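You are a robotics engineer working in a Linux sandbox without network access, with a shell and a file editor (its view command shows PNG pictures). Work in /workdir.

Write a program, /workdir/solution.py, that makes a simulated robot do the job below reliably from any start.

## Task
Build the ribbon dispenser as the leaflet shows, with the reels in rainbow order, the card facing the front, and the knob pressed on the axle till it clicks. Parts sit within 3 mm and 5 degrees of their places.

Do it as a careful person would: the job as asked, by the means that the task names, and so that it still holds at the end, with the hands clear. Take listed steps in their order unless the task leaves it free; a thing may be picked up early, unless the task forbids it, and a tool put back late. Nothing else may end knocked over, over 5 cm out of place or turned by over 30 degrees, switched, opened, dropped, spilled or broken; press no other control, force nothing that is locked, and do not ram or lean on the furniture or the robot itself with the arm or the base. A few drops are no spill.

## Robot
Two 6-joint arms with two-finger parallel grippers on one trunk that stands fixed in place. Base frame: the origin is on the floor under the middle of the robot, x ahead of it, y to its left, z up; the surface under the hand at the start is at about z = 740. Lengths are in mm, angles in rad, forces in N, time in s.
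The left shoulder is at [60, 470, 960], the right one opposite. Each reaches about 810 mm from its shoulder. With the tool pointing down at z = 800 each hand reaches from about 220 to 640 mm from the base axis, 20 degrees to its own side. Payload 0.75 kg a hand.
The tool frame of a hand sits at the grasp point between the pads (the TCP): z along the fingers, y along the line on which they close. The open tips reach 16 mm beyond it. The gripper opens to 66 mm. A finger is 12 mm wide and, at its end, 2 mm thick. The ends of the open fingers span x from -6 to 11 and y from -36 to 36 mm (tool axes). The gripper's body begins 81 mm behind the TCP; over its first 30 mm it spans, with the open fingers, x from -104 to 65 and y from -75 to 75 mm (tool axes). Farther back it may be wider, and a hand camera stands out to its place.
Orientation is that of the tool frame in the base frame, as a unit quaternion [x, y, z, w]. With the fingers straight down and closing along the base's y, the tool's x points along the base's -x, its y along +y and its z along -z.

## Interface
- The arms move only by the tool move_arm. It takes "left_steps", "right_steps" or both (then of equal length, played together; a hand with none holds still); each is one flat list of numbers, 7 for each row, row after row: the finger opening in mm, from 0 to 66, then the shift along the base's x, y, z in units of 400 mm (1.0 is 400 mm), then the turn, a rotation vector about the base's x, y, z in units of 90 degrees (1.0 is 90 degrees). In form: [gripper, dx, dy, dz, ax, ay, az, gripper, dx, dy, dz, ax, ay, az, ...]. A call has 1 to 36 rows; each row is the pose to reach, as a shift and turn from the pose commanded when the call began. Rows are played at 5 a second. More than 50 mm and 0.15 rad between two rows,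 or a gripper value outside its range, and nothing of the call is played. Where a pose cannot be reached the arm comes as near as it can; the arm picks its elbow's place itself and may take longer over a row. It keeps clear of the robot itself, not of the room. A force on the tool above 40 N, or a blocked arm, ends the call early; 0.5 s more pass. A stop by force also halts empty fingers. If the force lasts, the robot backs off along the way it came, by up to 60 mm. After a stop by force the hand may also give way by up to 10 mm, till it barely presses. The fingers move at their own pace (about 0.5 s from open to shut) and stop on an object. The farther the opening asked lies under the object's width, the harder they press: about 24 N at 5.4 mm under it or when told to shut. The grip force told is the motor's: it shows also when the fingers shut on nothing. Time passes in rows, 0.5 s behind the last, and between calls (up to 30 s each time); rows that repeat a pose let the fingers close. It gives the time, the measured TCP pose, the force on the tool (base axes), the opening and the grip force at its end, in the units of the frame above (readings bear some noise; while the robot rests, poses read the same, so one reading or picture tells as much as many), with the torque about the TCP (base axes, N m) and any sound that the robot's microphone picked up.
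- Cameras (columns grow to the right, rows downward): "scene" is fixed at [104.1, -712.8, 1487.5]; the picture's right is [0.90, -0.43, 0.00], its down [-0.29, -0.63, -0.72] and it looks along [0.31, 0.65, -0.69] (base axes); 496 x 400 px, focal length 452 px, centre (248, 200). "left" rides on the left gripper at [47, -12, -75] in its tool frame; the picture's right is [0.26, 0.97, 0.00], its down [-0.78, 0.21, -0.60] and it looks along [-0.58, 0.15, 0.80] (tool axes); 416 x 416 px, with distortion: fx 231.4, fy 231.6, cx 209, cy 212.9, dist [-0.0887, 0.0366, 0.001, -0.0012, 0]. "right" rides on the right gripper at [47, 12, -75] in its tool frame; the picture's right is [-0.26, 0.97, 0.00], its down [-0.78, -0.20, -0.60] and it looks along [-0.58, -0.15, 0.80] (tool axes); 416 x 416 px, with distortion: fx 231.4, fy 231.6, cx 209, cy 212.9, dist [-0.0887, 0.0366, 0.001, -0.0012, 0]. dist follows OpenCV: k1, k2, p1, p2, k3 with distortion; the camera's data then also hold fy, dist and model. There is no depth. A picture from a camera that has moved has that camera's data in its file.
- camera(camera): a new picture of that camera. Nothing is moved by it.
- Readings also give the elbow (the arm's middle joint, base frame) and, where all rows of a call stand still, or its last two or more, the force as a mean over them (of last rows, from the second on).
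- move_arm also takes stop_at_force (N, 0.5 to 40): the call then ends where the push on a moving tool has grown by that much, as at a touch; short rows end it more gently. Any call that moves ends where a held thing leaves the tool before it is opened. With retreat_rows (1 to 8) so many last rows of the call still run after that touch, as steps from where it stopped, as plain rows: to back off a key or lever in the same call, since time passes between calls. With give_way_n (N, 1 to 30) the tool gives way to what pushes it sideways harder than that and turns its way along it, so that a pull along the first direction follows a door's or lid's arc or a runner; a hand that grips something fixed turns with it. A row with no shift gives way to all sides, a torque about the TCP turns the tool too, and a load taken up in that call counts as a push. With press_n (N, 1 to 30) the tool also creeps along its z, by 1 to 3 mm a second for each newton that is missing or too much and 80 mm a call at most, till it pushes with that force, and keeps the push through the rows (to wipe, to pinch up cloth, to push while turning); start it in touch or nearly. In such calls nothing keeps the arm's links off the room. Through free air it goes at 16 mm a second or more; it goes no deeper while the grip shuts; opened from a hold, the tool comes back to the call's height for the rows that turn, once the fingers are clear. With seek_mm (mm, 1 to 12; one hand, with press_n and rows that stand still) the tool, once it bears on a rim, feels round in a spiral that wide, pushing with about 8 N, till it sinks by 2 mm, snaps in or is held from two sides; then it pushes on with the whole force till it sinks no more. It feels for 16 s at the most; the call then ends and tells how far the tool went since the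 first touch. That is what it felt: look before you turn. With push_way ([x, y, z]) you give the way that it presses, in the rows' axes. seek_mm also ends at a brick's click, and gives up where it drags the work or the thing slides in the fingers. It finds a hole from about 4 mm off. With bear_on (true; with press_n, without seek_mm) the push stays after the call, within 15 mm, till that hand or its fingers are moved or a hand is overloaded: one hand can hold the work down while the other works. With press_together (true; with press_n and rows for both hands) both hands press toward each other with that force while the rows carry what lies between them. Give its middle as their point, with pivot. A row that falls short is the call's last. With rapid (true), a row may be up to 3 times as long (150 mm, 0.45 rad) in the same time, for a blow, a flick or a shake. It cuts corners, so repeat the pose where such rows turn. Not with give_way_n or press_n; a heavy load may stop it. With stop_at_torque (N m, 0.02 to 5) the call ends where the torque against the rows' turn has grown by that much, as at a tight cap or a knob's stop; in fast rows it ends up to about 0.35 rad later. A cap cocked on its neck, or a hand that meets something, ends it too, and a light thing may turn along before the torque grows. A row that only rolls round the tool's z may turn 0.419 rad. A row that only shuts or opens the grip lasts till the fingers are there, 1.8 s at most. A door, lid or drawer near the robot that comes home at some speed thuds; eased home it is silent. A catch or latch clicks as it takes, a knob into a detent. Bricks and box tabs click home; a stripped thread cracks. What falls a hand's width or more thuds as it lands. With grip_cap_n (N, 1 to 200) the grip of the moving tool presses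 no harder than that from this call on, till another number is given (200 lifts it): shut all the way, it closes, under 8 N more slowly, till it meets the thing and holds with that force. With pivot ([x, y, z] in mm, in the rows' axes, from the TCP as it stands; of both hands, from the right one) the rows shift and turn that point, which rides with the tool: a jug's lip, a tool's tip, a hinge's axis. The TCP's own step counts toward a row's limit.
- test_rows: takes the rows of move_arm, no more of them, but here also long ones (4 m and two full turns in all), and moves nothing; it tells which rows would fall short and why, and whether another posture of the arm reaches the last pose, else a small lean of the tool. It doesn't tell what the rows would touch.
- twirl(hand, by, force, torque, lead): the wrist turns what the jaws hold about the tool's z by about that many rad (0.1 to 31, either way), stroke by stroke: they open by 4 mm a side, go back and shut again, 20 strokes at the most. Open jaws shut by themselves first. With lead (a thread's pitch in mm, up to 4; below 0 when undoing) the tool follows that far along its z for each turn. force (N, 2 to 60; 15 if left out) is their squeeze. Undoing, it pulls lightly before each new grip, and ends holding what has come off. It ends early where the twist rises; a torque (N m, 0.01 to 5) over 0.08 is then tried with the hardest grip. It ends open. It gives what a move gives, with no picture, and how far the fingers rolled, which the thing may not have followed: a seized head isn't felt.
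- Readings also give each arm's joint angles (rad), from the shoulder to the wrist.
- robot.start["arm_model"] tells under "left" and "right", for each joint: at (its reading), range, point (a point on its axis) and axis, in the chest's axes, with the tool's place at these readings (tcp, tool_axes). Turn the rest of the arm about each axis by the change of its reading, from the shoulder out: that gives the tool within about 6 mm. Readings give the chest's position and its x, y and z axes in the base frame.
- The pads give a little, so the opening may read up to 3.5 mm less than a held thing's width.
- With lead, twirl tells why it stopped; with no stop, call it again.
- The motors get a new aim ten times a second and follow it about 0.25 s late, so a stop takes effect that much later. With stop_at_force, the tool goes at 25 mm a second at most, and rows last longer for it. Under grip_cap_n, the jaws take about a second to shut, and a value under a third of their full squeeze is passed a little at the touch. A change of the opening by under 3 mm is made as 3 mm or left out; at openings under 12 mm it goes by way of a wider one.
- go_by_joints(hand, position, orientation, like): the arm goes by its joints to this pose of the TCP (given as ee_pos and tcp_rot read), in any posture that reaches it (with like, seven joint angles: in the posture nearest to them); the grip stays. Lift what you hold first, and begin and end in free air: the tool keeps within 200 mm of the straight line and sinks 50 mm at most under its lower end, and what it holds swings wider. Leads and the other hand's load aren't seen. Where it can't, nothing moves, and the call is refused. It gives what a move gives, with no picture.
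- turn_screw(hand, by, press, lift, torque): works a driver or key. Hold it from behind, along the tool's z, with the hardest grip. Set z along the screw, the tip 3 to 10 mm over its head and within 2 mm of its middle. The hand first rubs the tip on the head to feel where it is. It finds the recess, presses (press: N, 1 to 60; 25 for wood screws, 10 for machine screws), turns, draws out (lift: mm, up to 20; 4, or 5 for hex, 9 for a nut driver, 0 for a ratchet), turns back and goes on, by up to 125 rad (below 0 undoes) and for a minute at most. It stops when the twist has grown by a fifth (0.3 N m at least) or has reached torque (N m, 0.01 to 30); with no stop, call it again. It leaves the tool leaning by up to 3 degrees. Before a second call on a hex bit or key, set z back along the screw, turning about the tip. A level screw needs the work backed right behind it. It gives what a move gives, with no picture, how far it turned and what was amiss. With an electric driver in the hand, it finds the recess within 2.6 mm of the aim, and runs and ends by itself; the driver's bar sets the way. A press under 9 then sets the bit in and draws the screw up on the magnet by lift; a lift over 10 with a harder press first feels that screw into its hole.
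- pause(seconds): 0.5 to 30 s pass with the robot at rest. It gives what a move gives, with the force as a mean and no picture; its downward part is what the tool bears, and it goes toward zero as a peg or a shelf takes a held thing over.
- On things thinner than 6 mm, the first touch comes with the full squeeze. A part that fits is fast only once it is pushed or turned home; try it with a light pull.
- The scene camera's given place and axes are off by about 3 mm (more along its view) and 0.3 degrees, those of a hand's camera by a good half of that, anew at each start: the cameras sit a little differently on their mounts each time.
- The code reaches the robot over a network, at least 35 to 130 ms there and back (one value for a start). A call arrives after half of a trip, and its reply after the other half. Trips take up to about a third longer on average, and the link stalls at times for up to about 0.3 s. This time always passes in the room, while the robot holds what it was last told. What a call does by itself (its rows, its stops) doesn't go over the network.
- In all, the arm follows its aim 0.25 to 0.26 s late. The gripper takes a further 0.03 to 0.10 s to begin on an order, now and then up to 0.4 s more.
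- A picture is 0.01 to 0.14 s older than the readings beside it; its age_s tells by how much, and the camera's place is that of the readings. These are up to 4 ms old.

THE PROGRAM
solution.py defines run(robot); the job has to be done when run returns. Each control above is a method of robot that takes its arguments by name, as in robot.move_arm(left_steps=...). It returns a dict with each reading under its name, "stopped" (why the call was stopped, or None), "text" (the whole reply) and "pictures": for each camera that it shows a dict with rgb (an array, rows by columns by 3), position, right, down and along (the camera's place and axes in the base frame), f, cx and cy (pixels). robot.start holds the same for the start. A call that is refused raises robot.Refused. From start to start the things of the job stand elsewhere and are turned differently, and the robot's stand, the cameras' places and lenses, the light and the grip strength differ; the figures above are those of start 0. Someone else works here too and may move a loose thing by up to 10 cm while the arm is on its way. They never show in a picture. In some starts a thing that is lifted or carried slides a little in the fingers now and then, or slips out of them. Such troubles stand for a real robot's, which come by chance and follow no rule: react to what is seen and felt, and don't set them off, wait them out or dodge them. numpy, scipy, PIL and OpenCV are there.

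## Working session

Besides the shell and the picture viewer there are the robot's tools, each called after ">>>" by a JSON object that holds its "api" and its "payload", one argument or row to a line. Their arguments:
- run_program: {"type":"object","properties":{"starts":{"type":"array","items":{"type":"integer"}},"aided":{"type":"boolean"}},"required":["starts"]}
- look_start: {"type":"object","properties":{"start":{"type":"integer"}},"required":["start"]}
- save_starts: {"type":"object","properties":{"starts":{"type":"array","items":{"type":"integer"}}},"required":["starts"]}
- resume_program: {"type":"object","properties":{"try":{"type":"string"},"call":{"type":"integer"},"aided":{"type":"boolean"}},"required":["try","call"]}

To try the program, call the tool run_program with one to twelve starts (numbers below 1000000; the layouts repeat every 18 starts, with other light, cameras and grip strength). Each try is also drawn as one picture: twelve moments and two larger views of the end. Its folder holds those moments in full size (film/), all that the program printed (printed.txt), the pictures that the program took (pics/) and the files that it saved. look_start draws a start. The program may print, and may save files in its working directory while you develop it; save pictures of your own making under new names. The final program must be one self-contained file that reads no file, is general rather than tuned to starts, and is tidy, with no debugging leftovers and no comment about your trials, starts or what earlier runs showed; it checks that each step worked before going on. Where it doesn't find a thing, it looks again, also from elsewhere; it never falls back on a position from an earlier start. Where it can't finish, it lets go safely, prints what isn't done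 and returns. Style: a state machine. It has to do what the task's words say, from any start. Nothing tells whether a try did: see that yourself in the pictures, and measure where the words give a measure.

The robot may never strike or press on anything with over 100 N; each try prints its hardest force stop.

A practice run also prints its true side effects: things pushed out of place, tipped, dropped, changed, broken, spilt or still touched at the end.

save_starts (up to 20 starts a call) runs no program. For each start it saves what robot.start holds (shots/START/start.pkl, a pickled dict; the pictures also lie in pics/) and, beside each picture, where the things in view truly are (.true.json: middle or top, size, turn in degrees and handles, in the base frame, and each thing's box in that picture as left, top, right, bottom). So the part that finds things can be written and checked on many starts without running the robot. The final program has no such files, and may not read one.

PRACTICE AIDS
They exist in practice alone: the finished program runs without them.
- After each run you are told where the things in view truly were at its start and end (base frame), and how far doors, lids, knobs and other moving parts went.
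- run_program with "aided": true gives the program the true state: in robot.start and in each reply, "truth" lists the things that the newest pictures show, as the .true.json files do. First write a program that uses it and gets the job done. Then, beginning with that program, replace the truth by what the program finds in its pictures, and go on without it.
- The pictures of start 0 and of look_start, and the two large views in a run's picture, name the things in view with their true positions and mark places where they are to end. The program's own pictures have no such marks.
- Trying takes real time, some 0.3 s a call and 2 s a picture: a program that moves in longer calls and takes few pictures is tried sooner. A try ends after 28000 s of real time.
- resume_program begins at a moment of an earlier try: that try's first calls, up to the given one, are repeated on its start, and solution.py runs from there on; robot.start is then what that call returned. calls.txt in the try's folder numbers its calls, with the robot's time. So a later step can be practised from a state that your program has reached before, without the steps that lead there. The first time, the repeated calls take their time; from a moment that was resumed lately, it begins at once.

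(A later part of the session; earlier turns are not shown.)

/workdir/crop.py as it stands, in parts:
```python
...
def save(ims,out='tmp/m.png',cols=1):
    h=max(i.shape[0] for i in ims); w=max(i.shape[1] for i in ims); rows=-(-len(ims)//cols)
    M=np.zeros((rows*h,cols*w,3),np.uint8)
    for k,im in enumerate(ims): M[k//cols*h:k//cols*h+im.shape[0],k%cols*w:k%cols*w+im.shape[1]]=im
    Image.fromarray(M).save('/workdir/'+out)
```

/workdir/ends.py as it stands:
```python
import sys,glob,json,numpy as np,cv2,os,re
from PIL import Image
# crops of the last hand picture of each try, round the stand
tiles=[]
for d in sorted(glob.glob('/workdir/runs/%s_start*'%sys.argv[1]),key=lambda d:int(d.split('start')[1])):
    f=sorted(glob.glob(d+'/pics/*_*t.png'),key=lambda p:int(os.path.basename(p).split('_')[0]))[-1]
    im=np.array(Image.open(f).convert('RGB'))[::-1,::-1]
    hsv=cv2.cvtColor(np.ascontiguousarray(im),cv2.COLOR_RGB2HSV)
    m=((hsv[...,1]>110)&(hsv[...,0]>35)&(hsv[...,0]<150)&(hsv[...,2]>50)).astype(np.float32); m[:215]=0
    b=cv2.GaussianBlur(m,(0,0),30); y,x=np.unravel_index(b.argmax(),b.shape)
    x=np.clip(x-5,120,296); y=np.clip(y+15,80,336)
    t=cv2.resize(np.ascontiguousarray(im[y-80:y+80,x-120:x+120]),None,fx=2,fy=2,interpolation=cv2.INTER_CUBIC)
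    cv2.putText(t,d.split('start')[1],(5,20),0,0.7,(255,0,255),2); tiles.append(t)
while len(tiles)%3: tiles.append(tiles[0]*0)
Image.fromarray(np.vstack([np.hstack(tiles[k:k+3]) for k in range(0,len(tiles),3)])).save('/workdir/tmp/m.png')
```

>>> {"api": "run_program", "payload": {
  "starts": [67,68,69,70,71,72,73,74,75,76,77,78]
}}

```text
start 67: the program ran to its end; ended at 1699 s after 1371 calls; force stops 0; side effects: none; picture: runs/054_start67/film.png
truly, at the start (base frame, mm): ribbon stand middle [385.0, -105.0, 776.0], turned 38.0 degrees; ribbon reel middle [470.0, 207.0, 772.0], turned 179.0 degrees; ribbon reel middle [374.0, 148.0, 772.0], turned 179.0 degrees; ribbon reel middle [469.0, 87.0, 772.0], turned 179.0 degrees; ribbon reel middle [376.0, 268.0, 772.0], turned 179.0 degrees; ribbon reel middle [374.0, 88.0, 772.0], turned 179.0 degrees; ribbon reel middle [469.0, 147.0, 772.0], turned 179.0 degrees; ribbon reel middle [375.0, 208.0, 772.0], turned 179.0 degrees; ribbon reel middle [471.0, 267.0, 772.0], turned 179.0 degrees; plywood divider middle [464.0, -343.0, 782.0], turned 0.0 degrees; plywood divider middle [464.0, -381.0, 782.0], turned 0.0 degrees; plywood divider middle [464.0, -419.0, 782.0], turned 0.0 degrees; plywood divider middle [463.0, -457.0, 782.0], turned 0.0 degrees; plywood divider middle [463.0, -495.0, 782.0], turned 0.0 degrees; plywood divider middle [463.0, -533.0, 782.0], turned 0.0 degrees; plywood divider middle [463.0, -571.0, 782.0], turned 0.0 degrees
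truly, at the end (base frame, mm): ribbon stand middle [362.0, -132.0, 776.0], turned -59.0 degrees; ribbon reel middle [334.0, -46.0, 780.0], turned -149.0 degrees; ribbon reel middle [348.0, -68.0, 781.0], turned -149.0 degrees; ribbon reel middle [361.0, -89.0, 780.0], turned -149.0 degrees; ribbon reel middle [375.0, -110.0, 780.0], turned -149.0 degrees; ribbon reel middle [387.0, -132.0, 780.0], turned -149.0 degrees; ribbon reel middle [399.0, -154.0, 780.0], turned -149.0 degrees; ribbon reel middle [412.0, -176.0, 781.0], turned -149.0 degrees; ribbon reel middle [426.0, -196.0, 780.0], turned -149.0 degrees; plywood divider middle [342.0, -57.0, 790.0], turned 31.0 degrees; plywood divider middle [355.0, -78.0, 790.0], turned 31.0 degrees; plywood divider middle [368.0, -100.0, 790.0], turned 31.0 degrees; plywood divider middle [380.0, -121.0, 790.0], turned 31.0 degrees; plywood divider middle [393.0, -143.0, 790.0], turned 30.0 degrees; plywood divider middle [406.0, -164.0, 790.0], turned 31.0 degrees; plywood divider middle [419.0, -186.0, 790.0], turned 31.0 degrees
Trouble: the knob does not go on the axle.
The dispenser is built.

start 68: the program ran to its end; ended at 1639 s after 1418 calls; force stops 0; side effects: none; picture: runs/054_start68/film.png
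truly, at the start (base frame, mm): ribbon stand middle [425.0, -132.0, 776.0], turned 55.0 degrees; ribbon reel middle [521.0, 189.0, 772.0], turned 179.0 degrees; ribbon reel middle [425.0, 130.0, 772.0], turned 179.0 degrees; ribbon reel middle [519.0, 69.0, 772.0], turned 179.0 degrees; ribbon reel middle [427.0, 250.0, 772.0], turned 179.0 degrees; ribbon reel middle [424.0, 70.0, 772.0], turned 179.0 degrees; ribbon reel middle [520.0, 129.0, 772.0], turned 179.0 degrees; ribbon reel middle [426.0, 190.0, 772.0], turned 179.0 degrees; ribbon reel middle [522.0, 249.0, 772.0], turned 179.0 degrees; plywood divider middle [527.0, -334.0, 782.0], turned -1.0 degrees; plywood divider middle [527.0, -372.0, 782.0], turned -1.0 degrees; plywood divider middle [526.0, -410.0, 782.0], turned -1.0 degrees; plywood divider middle [525.0, -448.0, 782.0], turned -1.0 degrees; plywood divider middle [524.0, -486.0, 782.0], turned -1.0 degrees; plywood divider middle [524.0, -524.0, 782.0], turned -1.0 degrees; plywood divider middle [523.0, -562.0, 782.0], turned -1.0 degrees
truly, at the end (base frame, mm): ribbon stand middle [374.0, -97.0, 776.0], turned -75.0 degrees; ribbon reel middle [377.0, -31.0, 781.0], turned -165.0 degrees; ribbon reel middle [384.0, -56.0, 781.0], turned -164.0 degrees; ribbon reel middle [391.0, -79.0, 781.0], turned -163.0 degrees; ribbon reel middle [398.0, -104.0, 781.0], turned -165.0 degrees; ribbon reel middle [405.0, -128.0, 781.0], turned -165.0 degrees; ribbon reel middle [411.0, -152.0, 781.0], turned -164.0 degrees; ribbon reel middle [416.0, -177.0, 781.0], turned -165.0 degrees; plywood divider middle [374.0, -19.0, 790.0], turned 15.0 degrees; plywood divider middle [381.0, -43.0, 790.0], turned 15.0 degrees; plywood divider middle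 [388.0, -67.0, 790.0], turned 15.0 degrees; plywood divider middle [395.0, -93.0, 791.0], turned 15.0 degrees; plywood divider middle [401.0, -116.0, 790.0], turned 16.0 degrees; plywood divider middle [408.0, -140.0, 790.0], turned 16.0 degrees; plywood divider middle [414.0, -164.0, 790.0], turned 15.0 degrees; axle rod middle [395.0, -94.0, 780.0], turned -165.0 degrees
Trouble: the left mat is not where it was.
The dispenser is built.

start 69: the program ran to its end; ended at 1669 s after 1425 calls; force stops 0; side effects: none; picture: runs/054_start69/film.png
truly, at the start (base frame, mm): ribbon stand middle [512.0, -53.0, 776.0], turned -11.0 degrees; ribbon reel middle [628.0, 270.0, 772.0], turned -178.0 degrees; ribbon reel middle [535.0, 207.0, 772.0], turned -178.0 degrees; ribbon reel middle [632.0, 150.0, 772.0], turned -178.0 degrees; ribbon reel middle [532.0, 327.0, 772.0], turned -178.0 degrees; ribbon reel middle [537.0, 147.0, 772.0], turned -178.0 degrees; ribbon reel middle [630.0, 210.0, 772.0], turned -178.0 degrees; ribbon reel middle [533.0, 267.0, 772.0], turned -178.0 degrees; ribbon reel middle [627.0, 330.0, 772.0], turned -178.0 degrees; plywood divider middle [640.0, -202.0, 782.0], turned -7.0 degrees; plywood divider middle [636.0, -239.0, 782.0], turned -7.0 degrees; plywood divider middle [632.0, -277.0, 782.0], turned -7.0 degrees; plywood divider middle [627.0, -315.0, 782.0], turned -7.0 degrees; plywood divider middle [623.0, -353.0, 782.0], turned -7.0 degrees; plywood divider middle [619.0, -390.0, 782.0], turned -7.0 degrees; plywood divider middle [614.0, -428.0, 782.0], turned -7.0 degrees
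truly, at the end (base frame, mm): ribbon stand middle [509.0, -33.0, 776.0], turned -76.0 degrees; ribbon reel middle [509.0, 56.0, 780.0], turned -166.0 degrees; ribbon reel middle [513.0, 32.0, 780.0], turned -166.0 degrees; ribbon reel middle [521.0, 8.0, 781.0], turned -166.0 degrees; ribbon reel middle [527.0, -16.0, 780.0], turned -165.0 degrees; ribbon reel middle [534.0, -41.0, 781.0], turned -165.0 degrees; ribbon reel middle [539.0, -65.0, 780.0], turned -165.0 degrees; ribbon reel middle [544.0, -89.0, 781.0], turned -165.0 degrees; ribbon reel middle [552.0, -113.0, 781.0], turned -165.0 degrees; plywood divider middle [511.0, 44.0, 790.0], turned 14.0 degrees; plywood divider middle [518.0, 20.0, 790.0], turned 14.0 degrees; plywood divider middle [524.0, -4.0, 790.0], turned -166.0 degrees; plywood divider middle [530.0, -28.0, 790.0], turned -166.0 degrees; plywood divider middle [536.0, -52.0, 790.0], turned -166.0 degrees; plywood divider middle [542.0, -77.0, 790.0], turned -166.0 degrees; plywood divider middle [548.0, -101.0, 790.0], turned -166.0 degrees
The dispenser is built.

start 70: the program ran to its end; ended at 1637 s after 1397 calls; force stops 0; side effects: none; picture: runs/054_start70/film.png
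truly, at the start (base frame, mm): ribbon stand middle [444.0, 34.0, 776.0], turned -56.0 degrees; ribbon reel middle [526.0, 345.0, 772.0], turned 180.0 degrees; ribbon reel middle [431.0, 285.0, 772.0], turned 180.0 degrees; ribbon reel middle [526.0, 225.0, 772.0], turned 180.0 degrees; ribbon reel middle [431.0, 405.0, 772.0], turned 180.0 degrees; ribbon reel middle [431.0, 225.0, 772.0], turned 180.0 degrees; ribbon reel middle [526.0, 285.0, 772.0], turned 180.0 degrees; ribbon reel middle [431.0, 345.0, 772.0], turned 180.0 degrees; ribbon reel middle [526.0, 405.0, 772.0], turned 180.0 degrees; plywood divider middle [541.0, -151.0, 782.0], turned -4.0 degrees; plywood divider middle [538.0, -189.0, 782.0], turned -4.0 degrees; plywood divider middle [535.0, -227.0, 782.0], turned -4.0 degrees; plywood divider middle [533.0, -265.0, 782.0], turned -4.0 degrees; plywood divider middle [530.0, -303.0, 782.0], turned -4.0 degrees; plywood divider middle [527.0, -341.0, 782.0], turned -4.0 degrees; plywood divider middle [525.0, -379.0, 782.0], turned -4.0 degrees
truly, at the end (base frame, mm): ribbon stand middle [465.0, 15.0, 776.0], turned -107.0 degrees; ribbon reel middle [512.0, 92.0, 781.0], turned 162.0 degrees; ribbon reel middle [505.0, 68.0, 781.0], turned 163.0 degrees; ribbon reel middle [497.0, 44.0, 781.0], turned 163.0 degrees; ribbon reel middle [490.0, 20.0, 781.0], turned 162.0 degrees; ribbon reel middle [482.0, -3.0, 781.0], turned 162.0 degrees; ribbon reel middle [475.0, -27.0, 781.0], turned 162.0 degrees; ribbon reel middle [467.0, -51.0, 781.0], turned 163.0 degrees; ribbon reel middle [458.0, -74.0, 780.0], turned -17.0 degrees; plywood divider middle [508.0, 81.0, 790.0], turned 162.0 degrees; plywood divider middle [500.0, 56.0,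 790.0], turned 163.0 degrees; plywood divider middle [494.0, 35.0, 791.0], turned 163.0 degrees; plywood divider middle [485.0, 9.0, 790.0], turned 163.0 degrees; plywood divider middle [478.0, -15.0, 790.0], turned 163.0 degrees; plywood divider middle [470.0, -39.0, 790.0], turned 163.0 degrees; plywood divider middle [463.0, -63.0, 790.0], turned -17.0 degrees
The dispenser is built.

start 71: the program ran to its end; ended at 2183 s after 1693 calls; force stops 0; side effects: none; picture: runs/054_start71/film.png
truly, at the start (base frame, mm): ribbon stand middle [493.0, -130.0, 776.0], turned 162.0 degrees; ribbon reel middle [584.0, 206.0, 772.0], turned -178.0 degrees; ribbon reel middle [491.0, 143.0, 772.0], turned -178.0 degrees; ribbon reel middle [588.0, 86.0, 772.0], turned -178.0 degrees; ribbon reel middle [487.0, 263.0, 772.0], turned -178.0 degrees; ribbon reel middle [493.0, 83.0, 772.0], turned -178.0 degrees; ribbon reel middle [586.0, 146.0, 772.0], turned -178.0 degrees; ribbon reel middle [489.0, 203.0, 772.0], turned -178.0 degrees; ribbon reel middle [582.0, 266.0, 772.0], turned -178.0 degrees; plywood divider middle [576.0, -265.0, 782.0], turned 2.0 degrees; plywood divider middle [577.0, -303.0, 782.0], turned 2.0 degrees; plywood divider middle [579.0, -341.0, 782.0], turned 2.0 degrees; plywood divider middle [580.0, -379.0, 782.0], turned 2.0 degrees; plywood divider middle [582.0, -417.0, 782.0], turned 2.0 degrees; plywood divider middle [583.0, -454.0, 782.0], turned 2.0 degrees; plywood divider middle [585.0, -492.0, 782.0], turned 2.0 degrees
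truly, at the end (base frame, mm): ribbon stand middle [450.0, -43.0, 776.0], turned -92.0 degrees; ribbon reel middle [474.0, 43.0, 781.0], turned -2.0 degrees; ribbon reel middle [474.0, 18.0, 781.0], turned -2.0 degrees; ribbon reel middle [473.0, -7.0, 781.0], turned -2.0 degrees; ribbon reel middle [473.0, -32.0, 780.0], turned -2.0 degrees; ribbon reel middle [471.0, -57.0, 781.0], turned -2.0 degrees; ribbon reel middle [469.0, -81.0, 780.0], turned -2.0 degrees; ribbon reel middle [468.0, -106.0, 781.0], turned -2.0 degrees; ribbon reel middle [468.0, -131.0, 781.0], turned -2.0 degrees; plywood divider middle [474.0, 33.0, 791.0], turned 178.0 degrees; plywood divider middle [473.0, 8.0, 791.0], turned 178.0 degrees; plywood divider middle [473.0, -17.0, 791.0], turned 178.0 degrees; plywood divider middle [471.0, -46.0, 791.0], turned 178.0 degrees; plywood divider middle [471.0, -71.0, 791.0], turned 178.0 degrees; plywood divider middle [470.0, -94.0, 790.0], turned -2.0 degrees; plywood divider middle [468.0, -119.0, 790.0], turned -2.0 degrees
Trouble: the left mat is not where it was.
Trouble: the card does not sit right.
Trouble: no hand gets at the card.
Trouble: no hand gets at the card.
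Trouble: no hand gets at the card.
Trouble: no hand gets at the card.
Trouble: no hand gets at the card.
Trouble: no hand gets at the card.
Trouble: no hand gets at the card.
Not done: card.

start 72: the program ran to its end; ended at 1517 s after 1329 calls; force stops 0; side effects: none; picture: runs/054_start72/film.png
truly, at the start (base frame, mm): ribbon stand middle [409.0, -47.0, 776.0], turned 149.0 degrees; ribbon reel middle [515.0, 331.0, 772.0], turned 179.0 degrees; ribbon reel middle [419.0, 272.0, 772.0], turned 179.0 degrees; ribbon reel middle [514.0, 211.0, 772.0], turned 179.0 degrees; ribbon reel middle [420.0, 392.0, 772.0], turned 179.0 degrees; ribbon reel middle [419.0, 212.0, 772.0], turned 179.0 degrees; ribbon reel middle [514.0, 271.0, 772.0], turned 179.0 degrees; ribbon reel middle [420.0, 332.0, 772.0], turned 179.0 degrees; ribbon reel middle [515.0, 391.0, 772.0], turned 179.0 degrees; plywood divider middle [525.0, -212.0, 782.0], turned 2.0 degrees; plywood divider middle [526.0, -250.0, 782.0], turned 2.0 degrees; plywood divider middle [528.0, -288.0, 782.0], turned 2.0 degrees; plywood divider middle [529.0, -326.0, 782.0], turned 2.0 degrees; plywood divider middle [530.0, -364.0, 782.0], turned 2.0 degrees; plywood divider middle [532.0, -402.0, 782.0], turned 2.0 degrees; plywood divider middle [533.0, -440.0, 782.0], turned 2.0 degrees
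truly, at the end (base frame, mm): ribbon stand middle [450.0, 26.0, 776.0], turned -107.0 degrees; ribbon reel middle [496.0, 104.0, 781.0], turned -17.0 degrees; ribbon reel middle [490.0, 79.0, 781.0], turned -16.0 degrees; ribbon reel middle [482.0, 55.0, 781.0], turned -16.0 degrees; ribbon reel middle [473.0, 33.0, 780.0], turned -17.0 degrees; ribbon reel middle [467.0, 7.0, 781.0], turned 163.0 degrees; ribbon reel middle [460.0, -17.0, 781.0], turned 163.0 degrees; ribbon reel middle [451.0, -39.0, 781.0], turned 163.0 degrees; ribbon reel middle [444.0, -64.0, 781.0], turned 163.0 degrees; plywood divider middle [492.0, 91.0, 790.0], turned 163.0 degrees; plywood divider middle [485.0, 67.0, 790.0], turned 163.0 degrees; plywood divider middle [478.0, 44.0, 790.0], turned 163.0 degrees; plywood divider middle [470.0, 20.0, 790.0], turned 162.0 degrees; plywood divider middle [463.0, -4.0, 790.0], turned 163.0 degrees; plywood divider middle [455.0, -28.0, 790.0], turned 162.0 degrees; plywood divider middle [448.0, -52.0, 790.0], turned 162.0 degrees
The dispenser is built.

start 73: the program ran to its end; ended at 1559 s after 1332 calls; force stops 0; side effects: none; picture: runs/054_start73/film.png
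truly, at the start (base frame, mm): ribbon stand middle [499.0, -88.0, 776.0], turned -166.0 degrees; ribbon reel middle [586.0, 208.0, 772.0], turned 180.0 degrees; ribbon reel middle [490.0, 148.0, 772.0], turned 180.0 degrees; ribbon reel middle [585.0, 88.0, 772.0], turned 180.0 degrees; ribbon reel middle [491.0, 268.0, 772.0], turned 180.0 degrees; ribbon reel middle [490.0, 88.0, 772.0], turned 180.0 degrees; ribbon reel middle [585.0, 148.0, 772.0], turned 180.0 degrees; ribbon reel middle [491.0, 208.0, 772.0], turned 180.0 degrees; ribbon reel middle [586.0, 268.0, 772.0], turned 180.0 degrees; plywood divider middle [563.0, -259.0, 782.0], turned 0.0 degrees; plywood divider middle [563.0, -297.0, 782.0], turned 0.0 degrees; plywood divider middle [563.0, -335.0, 782.0], turned 0.0 degrees; plywood divider middle [563.0, -373.0, 782.0], turned 0.0 degrees; plywood divider middle [562.0, -411.0, 782.0], turned 0.0 degrees; plywood divider middle [562.0, -449.0, 782.0], turned 0.0 degrees; plywood divider middle [562.0, -487.0, 782.0], turned 0.0 degrees
truly, at the end (base frame, mm): ribbon stand middle [422.0, -89.0, 776.0], turned -106.0 degrees; ribbon reel middle [465.0, -9.0, 780.0], turned -16.0 degrees; ribbon reel middle [459.0, -35.0, 781.0], turned -16.0 degrees; ribbon reel middle [453.0, -59.0, 781.0], turned -16.0 degrees; ribbon reel middle [446.0, -82.0, 781.0], turned -16.0 degrees; ribbon reel middle [440.0, -107.0, 781.0], turned -16.0 degrees; ribbon reel middle [431.0, -130.0, 780.0], turned -16.0 degrees; ribbon reel middle [425.0, -155.0, 781.0], turned -16.0 degrees; ribbon reel middle [417.0, -178.0, 781.0], turned -16.0 degrees; plywood divider middle [463.0, -22.0, 790.0], turned 164.0 degrees; plywood divider middle [456.0, -46.0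, 790.0], turned 164.0 degrees; plywood divider middle [449.0, -71.0, 790.0], turned 164.0 degrees; plywood divider middle [442.0, -97.0, 790.0], turned 164.0 degrees; plywood divider middle [435.0, -121.0, 791.0], turned 164.0 degrees; plywood divider middle [429.0, -143.0, 790.0], turned 164.0 degrees; plywood divider middle [422.0, -167.0, 790.0], turned -16.0 degrees
The dispenser is built.

start 74: the program ran to its end; ended at 1728 s after 1400 calls; force stops 0; side effects: none; picture: runs/054_start74/film.png
truly, at the start (base frame, mm): ribbon stand middle [435.0, -125.0, 776.0], turned -22.0 degrees; ribbon reel middle [526.0, 210.0, 772.0], turned -180.0 degrees; ribbon reel middle [431.0, 150.0, 772.0], turned -180.0 degrees; ribbon reel middle [526.0, 90.0, 772.0], turned -180.0 degrees; ribbon reel middle [431.0, 270.0, 772.0], turned -180.0 degrees; ribbon reel middle [431.0, 90.0, 772.0], turned -180.0 degrees; ribbon reel middle [526.0, 150.0, 772.0], turned -180.0 degrees; ribbon reel middle [431.0, 210.0, 772.0], turned -180.0 degrees; ribbon reel middle [526.0, 270.0, 772.0], turned -180.0 degrees; plywood divider middle [520.0, -281.0, 782.0], turned 3.0 degrees; plywood divider middle [522.0, -319.0, 782.0], turned 3.0 degrees; plywood divider middle [524.0, -357.0, 782.0], turned 3.0 degrees; plywood divider middle [526.0, -395.0, 782.0], turned 3.0 degrees; plywood divider middle [528.0, -433.0, 782.0], turned 3.0 degrees; plywood divider middle [530.0, -470.0, 782.0], turned 3.0 degrees; plywood divider middle [531.0, -508.0, 782.0], turned 3.0 degrees
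truly, at the end (base frame, mm): ribbon stand middle [403.0, -102.0, 776.0], turned -64.0 degrees; ribbon reel middle [394.0, -37.0, 781.0], turned -153.0 degrees; ribbon reel middle [406.0, -59.0, 781.0], turned -154.0 degrees; ribbon reel middle [416.0, -82.0, 781.0], turned -153.0 degrees; ribbon reel middle [427.0, -105.0, 780.0], turned -153.0 degrees; plywood divider middle [389.0, -26.0, 790.0], turned 26.0 degrees; plywood divider middle [400.0, -48.0, 790.0], turned 26.0 degrees; plywood divider middle [411.0, -71.0, 790.0], turned 26.0 degrees; plywood divider middle [423.0, -95.0, 791.0], turned 26.0 degrees; plywood divider middle [434.0, -117.0, 791.0], turned 26.0 degrees; plywood divider middle [444.0, -138.0, 790.0], turned 27.0 degrees; plywood divider middle [456.0, -160.0, 790.0], turned -154.0 degrees; guide bar middle [381.0, -113.0, 773.0], turned -64.0 degrees; name card middle [361.0, -123.0, 769.0], turned -63.0 degrees; axle knob middle [371.0, 11.0, 780.0], turned 26.0 degrees; divider board middle [426.0, -400.0, 753.0], turned -87.0 degrees
The dispenser is built.

start 75: the program ran to its end; ended at 1742 s after 1437 calls; force stops 1, the hardest at 40 N; side effects: none; picture: runs/054_start75/film.png
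truly, at the start (base frame, mm): ribbon stand middle [503.0, -91.0, 776.0], turned -154.0 degrees; ribbon reel middle [572.0, 221.0, 772.0], turned -178.0 degrees; ribbon reel middle [479.0, 157.0, 772.0], turned -178.0 degrees; ribbon reel middle [577.0, 101.0, 772.0], turned -178.0 degrees; ribbon reel middle [475.0, 277.0, 772.0], turned -178.0 degrees; ribbon reel middle [482.0, 97.0, 772.0], turned -178.0 degrees; ribbon reel middle [574.0, 161.0, 772.0], turned -178.0 degrees; ribbon reel middle [477.0, 217.0, 772.0], turned -178.0 degrees; ribbon reel middle [570.0, 281.0, 772.0], turned -178.0 degrees; plywood divider middle [578.0, -244.0, 782.0], turned -2.0 degrees; plywood divider middle [577.0, -282.0, 782.0], turned -2.0 degrees; plywood divider middle [575.0, -320.0, 782.0], turned -2.0 degrees; plywood divider middle [574.0, -358.0, 782.0], turned -2.0 degrees; plywood divider middle [572.0, -396.0, 782.0], turned -2.0 degrees; plywood divider middle [571.0, -434.0, 782.0], turned -2.0 degrees; plywood divider middle [569.0, -472.0, 782.0], turned -2.0 degrees
truly, at the end (base frame, mm): ribbon stand middle [453.0, -77.0, 776.0], turned -100.0 degrees; ribbon reel middle [486.0, -19.0, 780.0], turned -10.0 degrees; ribbon reel middle [481.0, -44.0, 781.0], turned -11.0 degrees; ribbon reel middle [477.0, -68.0, 780.0], turned -9.0 degrees; ribbon reel middle [472.0, -94.0, 781.0], turned -10.0 degrees; ribbon reel middle [457.0, -166.0, 781.0], turned -10.0 degrees; plywood divider middle [487.0, -7.0, 790.0], turned 169.0 degrees; plywood divider middle [483.0, -31.0, 790.0], turned 169.0 degrees; plywood divider middle [478.0, -56.0, 790.0], turned 169.0 degrees; plywood divider middle [473.0, -83.0, 791.0], turned 170.0 degrees; plywood divider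 middle [469.0, -107.0, 791.0], turned -10.0 degrees; plywood divider middle [464.0, -130.0, 790.0], turned -10.0 degrees; plywood divider middle [460.0, -154.0, 790.0], turned -10.0 degrees; axle rod middle [473.0, -84.0, 780.0], turned 170.0 degrees; guide bar middle [429.0, -72.0, 773.0], turned -100.0 degrees; name card middle [406.0, -69.0, 769.0], turned -100.0 degrees
Trouble: not all reels were seen.
Trouble: the fingers do not get round the blue reel.
The dispenser is built.

start 76: the program ran to its end; ended at 1726 s after 1449 calls; force stops 0; side effects: none; picture: runs/054_start76/film.png
truly, at the start (base frame, mm): ribbon stand middle [540.0, -135.0, 776.0], turned -82.0 degrees; ribbon reel middle [572.0, 174.0, 772.0], turned -180.0 degrees; ribbon reel middle [477.0, 113.0, 772.0], turned -180.0 degrees; ribbon reel middle [573.0, 54.0, 772.0], turned -180.0 degrees; ribbon reel middle [476.0, 233.0, 772.0], turned -180.0 degrees; ribbon reel middle [478.0, 53.0, 772.0], turned -180.0 degrees; ribbon reel middle [572.0, 114.0, 772.0], turned -180.0 degrees; ribbon reel middle [477.0, 173.0, 772.0], turned -180.0 degrees; ribbon reel middle [571.0, 234.0, 772.0], turned -180.0 degrees; plywood divider middle [579.0, -310.0, 782.0], turned 3.0 degrees; plywood divider middle [581.0, -348.0, 782.0], turned 3.0 degrees; plywood divider middle [583.0, -386.0, 782.0], turned 3.0 degrees; plywood divider middle [585.0, -424.0, 782.0], turned 3.0 degrees; plywood divider middle [587.0, -462.0, 782.0], turned 3.0 degrees; plywood divider middle [589.0, -500.0, 782.0], turned 3.0 degrees; plywood divider middle [591.0, -538.0, 782.0], turned 3.0 degrees
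truly, at the end (base frame, mm): ribbon stand middle [426.0, -117.0, 776.0], turned -81.0 degrees; ribbon reel middle [434.0, -28.0, 781.0], turned 8.0 degrees; ribbon reel middle [438.0, -52.0, 781.0], turned 8.0 degrees; ribbon reel middle [441.0, -77.0, 781.0], turned 8.0 degrees; ribbon reel middle [444.0, -102.0, 781.0], turned -172.0 degrees; ribbon reel middle [450.0, -126.0, 780.0], turned -172.0 degrees; ribbon reel middle [453.0, -151.0, 781.0], turned -171.0 degrees; ribbon reel middle [455.0, -177.0, 780.0], turned -172.0 degrees; ribbon reel middle [461.0, -201.0, 781.0], turned -172.0 degrees; plywood divider middle [436.0, -40.0, 790.0], turned 8.0 degrees; plywood divider middle [440.0, -65.0, 790.0], turned 9.0 degrees; plywood divider middle [443.0, -90.0, 790.0], turned 9.0 degrees; plywood divider middle [447.0, -116.0, 791.0], turned 9.0 degrees; plywood divider middle [451.0, -139.0, 790.0], turned -171.0 degrees; plywood divider middle [455.0, -164.0, 790.0], turned -171.0 degrees; plywood divider middle [458.0, -188.0, 790.0], turned 8.0 degrees
Trouble: the fingers do not get round the orange reel.
The dispenser is built.

start 77: the program ran to its end; ended at 1522 s after 1344 calls; force stops 0; side effects: none; picture: runs/054_start77/film.png
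truly, at the start (base frame, mm): ribbon stand middle [514.0, 79.0, 776.0], turned 3.0 degrees; ribbon reel middle [583.0, 410.0, 772.0], turned 178.0 degrees; ribbon reel middle [486.0, 354.0, 772.0], turned 178.0 degrees; ribbon reel middle [579.0, 290.0, 772.0], turned 178.0 degrees; ribbon reel middle [491.0, 474.0, 772.0], turned 178.0 degrees; ribbon reel middle [484.0, 294.0, 772.0], turned 178.0 degrees; ribbon reel middle [581.0, 350.0, 772.0], turned 178.0 degrees; ribbon reel middle [488.0, 414.0, 772.0], turned 178.0 degrees; ribbon reel middle [586.0, 470.0, 772.0], turned 178.0 degrees; plywood divider middle [565.0, -130.0, 782.0], turned 2.0 degrees; plywood divider middle [566.0, -168.0, 782.0], turned 2.0 degrees; plywood divider middle [568.0, -206.0, 782.0], turned 2.0 degrees; plywood divider middle [569.0, -244.0, 782.0], turned 2.0 degrees; plywood divider middle [570.0, -282.0, 782.0], turned 2.0 degrees; plywood divider middle [571.0, -320.0, 782.0], turned 2.0 degrees; plywood divider middle [572.0, -358.0, 782.0], turned 2.0 degrees
truly, at the end (base frame, mm): ribbon stand middle [443.0, 31.0, 776.0], turned -70.0 degrees; ribbon reel middle [434.0, 121.0, 781.0], turned -160.0 degrees; ribbon reel middle [441.0, 96.0, 780.0], turned 20.0 degrees; ribbon reel middle [452.0, 74.0, 780.0], turned -160.0 degrees; ribbon reel middle [459.0, 50.0, 781.0], turned 20.0 degrees; ribbon reel middle [468.0, 28.0, 781.0], turned -160.0 degrees; ribbon reel middle [477.0, 3.0, 781.0], turned -160.0 degrees; ribbon reel middle [485.0, -20.0, 781.0], turned -160.0 degrees; ribbon reel middle [494.0, -44.0, 781.0], turned -160.0 degrees; plywood divider middle [438.0, 109.0, 790.0], turned 20.0 degrees; plywood divider middle [445.0, 88.0, 791.0],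 turned 20.0 degrees; plywood divider middle [455.0, 62.0, 790.0], turned 20.0 degrees; plywood divider middle [463.0, 39.0, 790.0], turned 20.0 degrees; plywood divider middle [472.0, 15.0, 790.0], turned 20.0 degrees; plywood divider middle [480.0, -6.0, 791.0], turned 20.0 degrees; plywood divider middle [489.0, -32.0, 790.0], turned 20.0 degrees
The dispenser is built.

start 78: the program ran to its end; ended at 1688 s after 1415 calls; force stops 0; side effects: none; picture: runs/054_start78/film.png
truly, at the start (base frame, mm): ribbon stand middle [444.0, -39.0, 776.0], turned -62.0 degrees; ribbon reel middle [529.0, 282.0, 772.0], turned -178.0 degrees; ribbon reel middle [436.0, 219.0, 772.0], turned -178.0 degrees; ribbon reel middle [533.0, 162.0, 772.0], turned -178.0 degrees; ribbon reel middle [432.0, 339.0, 772.0], turned -178.0 degrees; ribbon reel middle [438.0, 159.0, 772.0], turned -178.0 degrees; ribbon reel middle [531.0, 222.0, 772.0], turned -178.0 degrees; ribbon reel middle [434.0, 279.0, 772.0], turned -178.0 degrees; ribbon reel middle [527.0, 342.0, 772.0], turned -178.0 degrees; plywood divider middle [512.0, -206.0, 782.0], turned 1.0 degrees; plywood divider middle [513.0, -244.0, 782.0], turned 1.0 degrees; plywood divider middle [514.0, -282.0, 782.0], turned 1.0 degrees; plywood divider middle [515.0, -320.0, 782.0], turned 1.0 degrees; plywood divider middle [516.0, -358.0, 782.0], turned 1.0 degrees; plywood divider middle [517.0, -396.0, 782.0], turned 1.0 degrees; plywood divider middle [518.0, -434.0, 782.0], turned 1.0 degrees
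truly, at the end (base frame, mm): ribbon stand middle [445.0, -48.0, 776.0], turned -109.0 degrees; ribbon reel middle [495.0, 28.0, 781.0], turned -20.0 degrees; ribbon reel middle [486.0, 4.0, 781.0], turned -21.0 degrees; ribbon reel middle [479.0, -20.0, 781.0], turned -19.0 degrees; ribbon reel middle [470.0, -44.0, 781.0], turned -20.0 degrees; ribbon reel middle [461.0, -67.0, 781.0], turned -19.0 degrees; ribbon reel middle [453.0, -91.0, 781.0], turned -19.0 degrees; ribbon reel middle [446.0, -114.0, 781.0], turned -19.0 degrees; ribbon reel middle [436.0, -138.0, 781.0], turned -19.0 degrees; plywood divider middle [490.0, 16.0, 790.0], turned 161.0 degrees; plywood divider middle [482.0, -8.0, 790.0], turned 161.0 degrees; plywood divider middle [474.0, -31.0, 790.0], turned 161.0 degrees; plywood divider middle [466.0, -55.0, 790.0], turned 160.0 degrees; plywood divider middle [456.0, -81.0, 791.0], turned -19.0 degrees; plywood divider middle [449.0, -103.0, 790.0], turned -19.0 degrees; plywood divider middle [441.0, -126.0, 790.0], turned -19.0 degrees
Trouble: the pink reel does not sit right.
The dispenser is built.
```

```bash
cd /workdir; python3 ends.py 054; ls runs/054_start71 runs/054_start71/pics | tail -30
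```

```text
922_right.json
922_right.png
925_right.json
925_right.png
938_right.json
938_right.png
941_right.json
941_right.png
944_left.json
944_left.png
945_right.json
945_right.png
946_left.json
946_left.png
953_right.json
953_right.png
954_left.json
954_left.png
959_right.json
959_right.png
960_left.json
960_left.png
977_left.json
977_left.png
983_right.json
983_right.png
986_right.json
986_right.png
999_right.json
999_right.png
```

View /workdir/tmp/m.png

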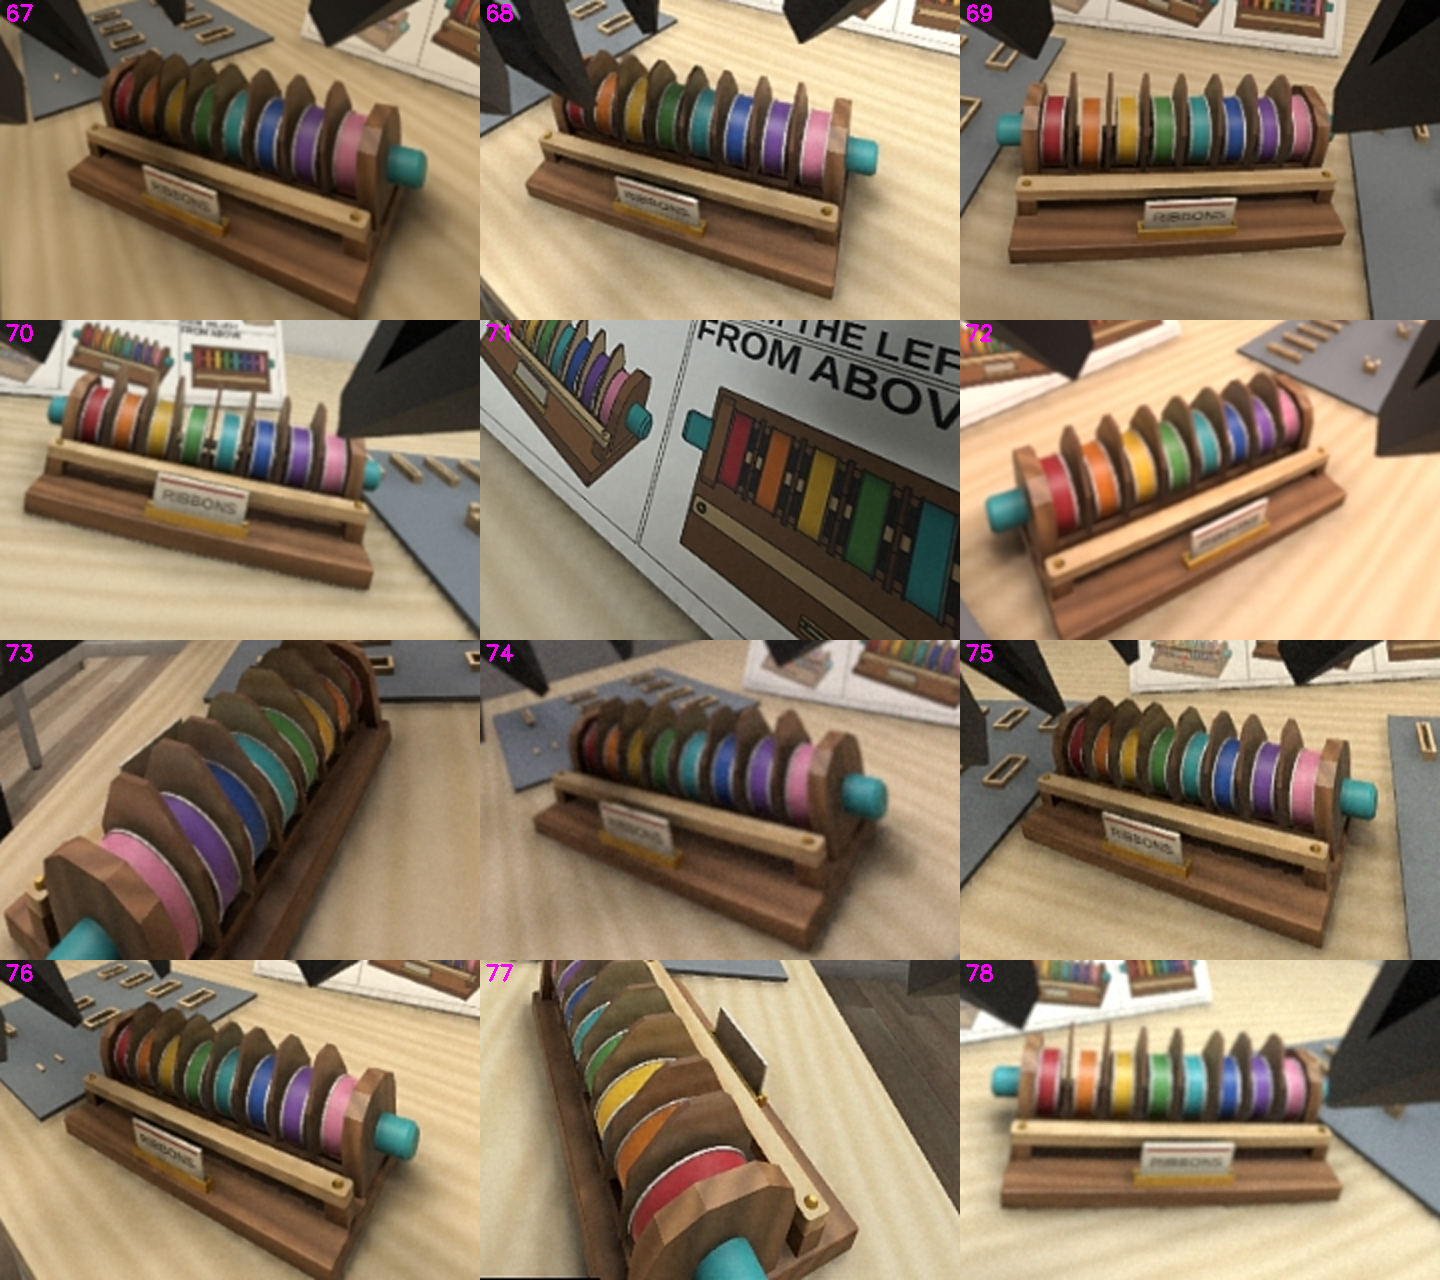

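```bash
cd /workdir; ls runs/054_start71 runs/054_start71/film; grep -n "" runs/054_start71/calls.txt | sed -n '1,3p'; ls runs/054_start71/pics/*.png | sed 's/.*\///' | sort -n | awk -F_ '$1>1380' | tr '\n' ' '; echo; ls runs/054_start73/pics/*.png | sed 's/.*\///' | sort -n | tail -5; cat mont.py
```

```text
runs/054_start71:
calls.txt
film
film.png
pics
printed.txt
solution.py

runs/054_start71/film:
00_0s.png
01_59s.png
02_127s.png
03_200s.png
04_310s.png
05_478s.png
06_725s.png
07_897s.png
08_1107s.png
09_1366s.png
10_1774s.png
11_2183s.png
1:1 3.0 s move_arm
2:2 3.8 s go_by_joints
3:3 6.0 s move_arm
1381_left.png 1382_right.png 1390_left.png 1391_right.png 1417_right.png 1422_left.png 1427_right.png 1430_right.png 1443_right.png 1447_right.png 1450_left.png 1451_right.png 1452_left.png 1457_right.png 1458_left.png 1464_right.png 1465_left.png 1480_left.png 1485_left.png 1488_left.png 1501_left.png 1504_left.png 1507_right.png 1508_left.png 1509_right.png 1515_left.png 1516_right.png 1522_left.png 1523_right.png 1539_right.png 1544_left.png 1547_left.png 1550_left.png 1557_left.png 1562_left.png 1567_right.png 1572_right.png 1575_right.png 1578_right.png 1586_left.png 1591_left.png 1596_right.png 1601_right.png 1604_right.png 1607_right.png 1614_left.png 1619_left.png 1624_right.png 1630_left.png 1633_left.png 1636_left.png 1639_left.png 1642_left.png 1645_left.png 1652_left.png 1657_left.png 1662_right.png 1667_left.png 1670_left.png 1674_left.png 1681_left.png 1686_left.png 1691_right.png 1696_left.png 1699_left.png 1702_left.png 1709_left.png 1714_left.png 1720_right.png 1725_right.png 1728_right.png 1731_right.png 1738_left.png 1743_left.png 1748_right.png 1753_right.png 1756_right.png 1759_right.png 
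1371_left.png
1372_right.png
1377_left.png
1378_right.png
1392_right.png
import sys, numpy as np, cv2, glob
from PIL import Image
def mont(files,out,cols=3,scale=1.5,rot=False):
    ims=[]
    for f in files:
        im=np.array(Image.open(f).convert('RGB'))
        if rot: im=im[::-1,::-1].copy()
        im=cv2.resize(im,None,fx=scale,fy=scale,interpolation=cv2.INTER_CUBIC)
        cv2.putText(im,f.split('/')[-1][:-4],(5,18),0,0.6,(255,0,255),2)
        ims.append(im)
    h=max(i.shape[0] for i in ims); w=max(i.shape[1] for i in ims)
    rows=-(-len(ims)//cols)
    M=np.zeros((rows*h,cols*w,3),np.uint8)
    for k,im in enumerate(ims): M[k//cols*h:k//cols*h+im.shape[0],k%cols*w:k%cols*w+im.shape[1]]=im
    Image.fromarray(M).save(out)
if __name__=='__main__':
    mont(sys.argv[5:],sys.argv[1],int(sys.argv[2]),float(sys.argv[3]),sys.argv[4]=='r')
```

View /workdir/runs/054_start71/film.png

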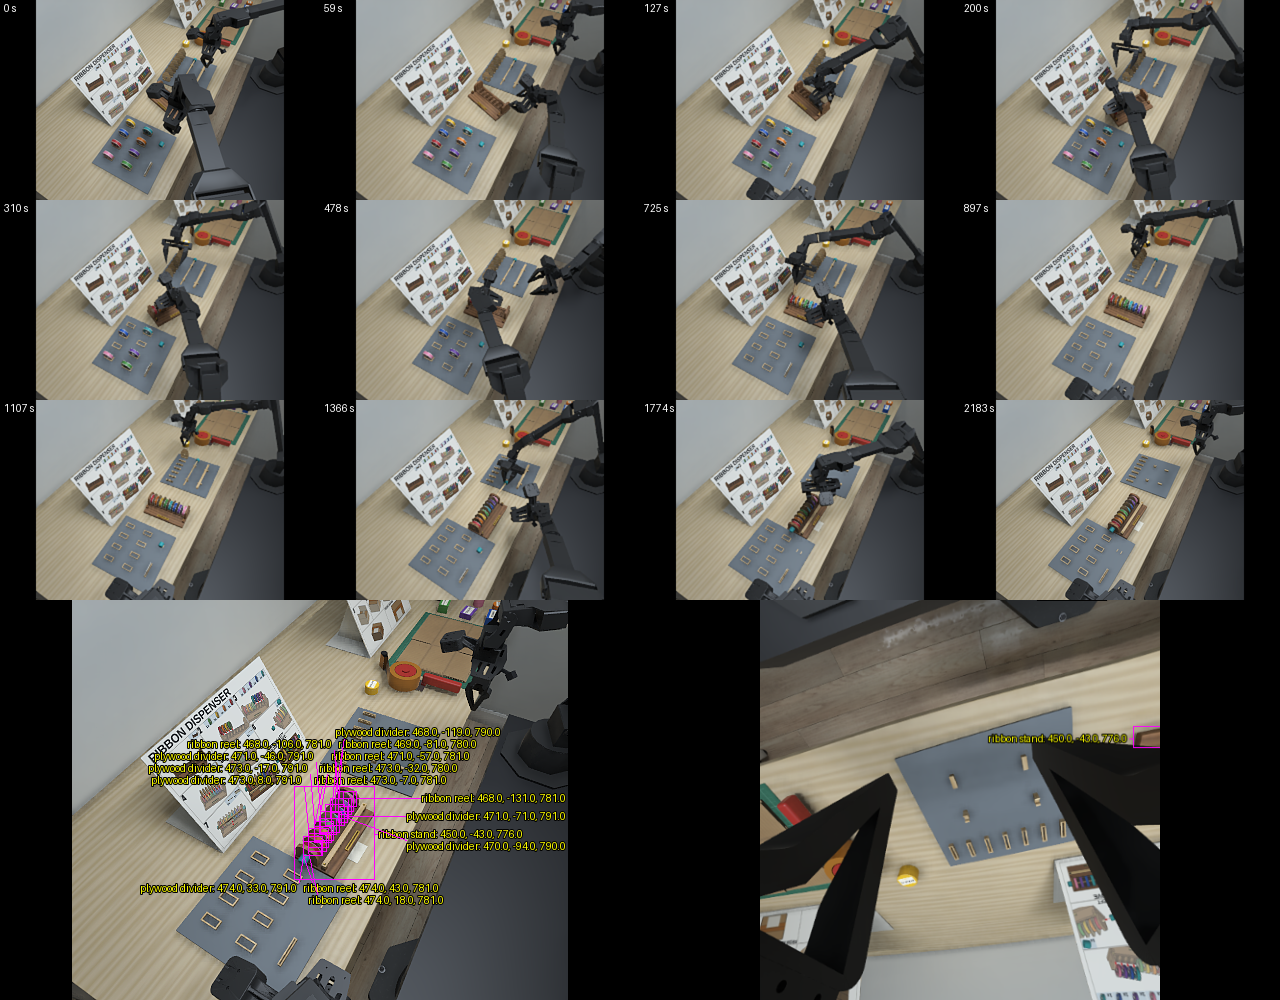

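```bash
cd /workdir; P=runs/054_start71/pics; python3 mont.py tmp/m.png 4 0.85 r $P/1501_left.png $P/1504_left.png $P/1507_right.png $P/1515_left.png $P/1516_right.png $P/1522_left.png $P/1523_right.png $P/1539_right.png $P/1544_left.png $P/1547_left.png runs/054_start73/pics/1378_right.png runs/054_start73/pics/1392_right.png; sed -n '1440,1490p' runs/054_start71/calls.txt | tr '\n' ';' | cut -c1-1500
```

```text
1440 1664.0 s move_arm;1441 1665.1 s pause;1442 1665.2 s camera;1443 1665.7 s camera;1444 1665.8 s camera;1445 1667.4 s move_arm;1446 1668.4 s move_arm;1447 1669.4 s move_arm;1448 1670.3 s move_arm;1449 1671.4 s pause;1450 1671.5 s camera;1451 1671.5 s camera;1452 1673.0 s move_arm;1453 1673.9 s move_arm;1454 1674.9 s move_arm;1455 1675.9 s move_arm;1456 1677.0 s pause;1457 1677.0 s camera;1458 1677.1 s camera;1459 1678.5 s move_arm;1460 1679.5 s move_arm;1461 1680.5 s move_arm;1462 1681.4 s move_arm;1463 1682.4 s move_arm;1464 1683.4 s move_arm;1465 1684.4 s move_arm;1466 1685.3 s move_arm;1467 1686.3 s move_arm;1468 1687.9 s move_arm;1469 1689.4 s move_arm;1470 1690.8 s move_arm;1471 1692.5 s move_arm;1472 1693.6 s pause;1473 1693.7 s camera;1474 1697.8 s move_arm;1475 1698.6 s go_by_joints;1476 1702.6 s move_arm;1477 1703.7 s pause;1478 1703.7 s camera;1479 1705.9 s move_arm;1480 1706.9 s pause;1481 1707.0 s camera;1482 1708.6 s move_arm;1483 1709.7 s pause;1484 1709.8 s camera;1485 1713.9 s move_arm;1486 1714.7 s go_by_joints;1487 1715.7 s move_arm;1488 1716.5 s go_by_joints;1489 1720.1 s move_arm;1490 1721.2 s pause;
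```

View /workdir/tmp/m.png

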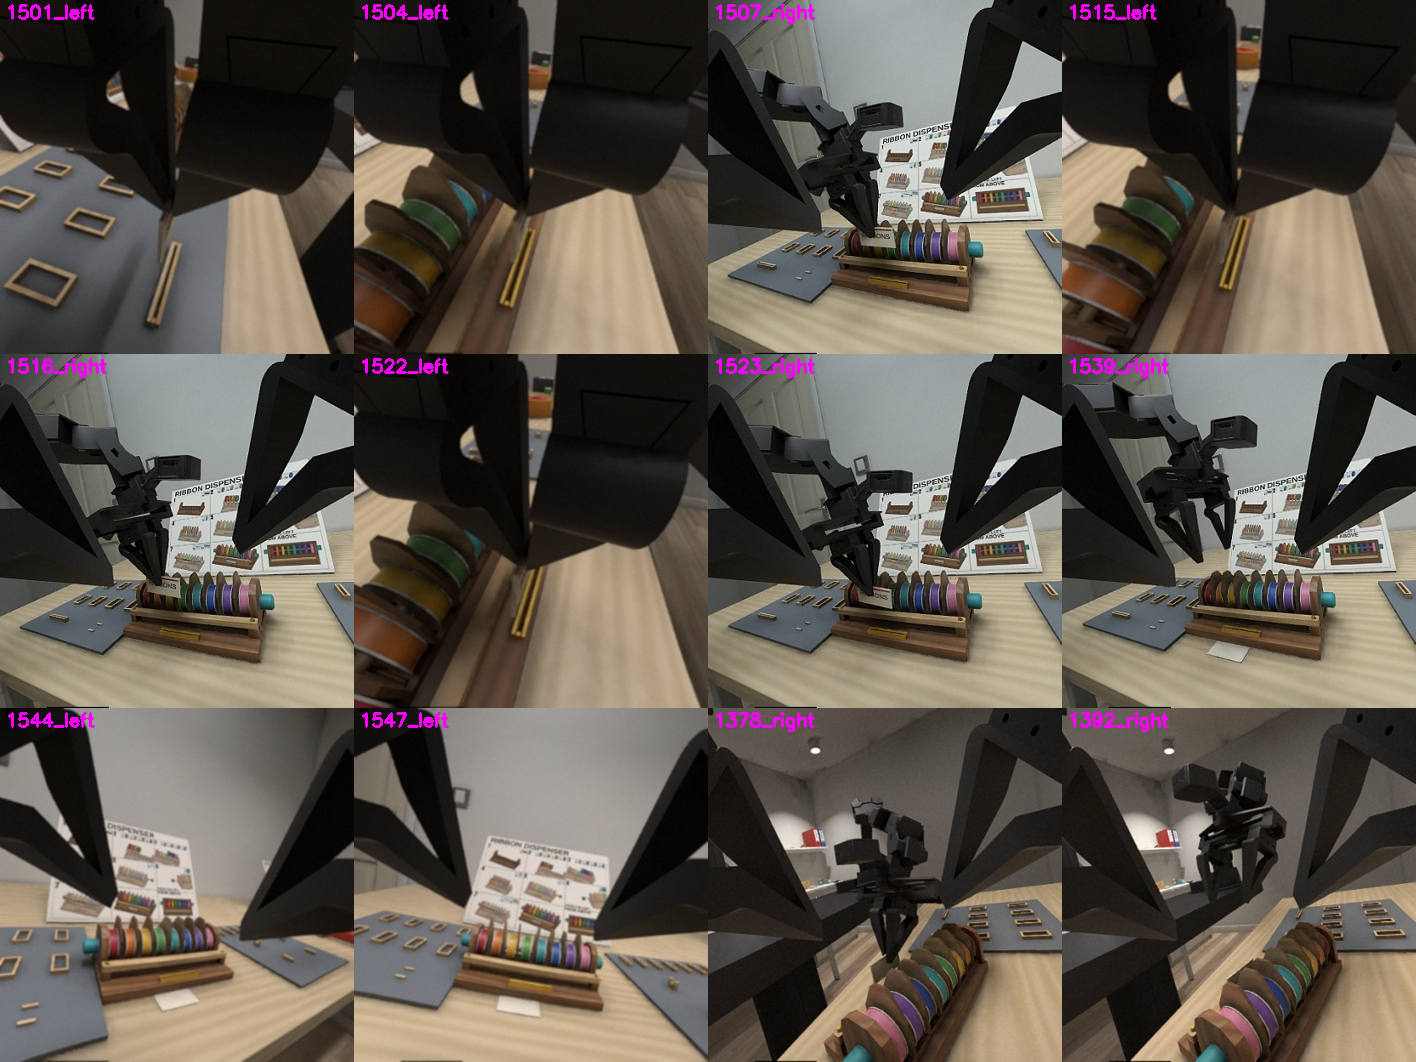

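```bash
cd /workdir; python3 - <<'E'
import glob,numpy as np,cv2
from PIL import Image
T=[]
for s in (73,77,71):
    f=sorted(glob.glob('/workdir/runs/054_start%d/film/*.png'%s))[-1]
    im=np.array(Image.open(f).convert('RGB')); print(im.shape)
    T.append(cv2.resize(im[130:330,170:370],None,fx=2.4,fy=2.4,interpolation=cv2.INTER_CUBIC))
P='/workdir/runs/054_start71/pics/'
U=[]
for n,(y,x) in (('1516_right',(255,160)),('1523_right',(265,165)),('1539_right',(290,160))):
    im=np.array(Image.open(P+n+'.png').convert('RGB'))[::-1,::-1]
    U.append(cv2.resize(np.ascontiguousarray(im[y-10:y+110,x-20:x+100]),None,fx=4,fy=4,interpolation=cv2.INTER_CUBIC))
Image.fromarray(np.vstack([np.hstack(T),np.hstack(U)])).save('/workdir/tmp/m.png')
E
```

```text
(400, 640, 3)
(400, 640, 3)
(400, 640, 3)
```

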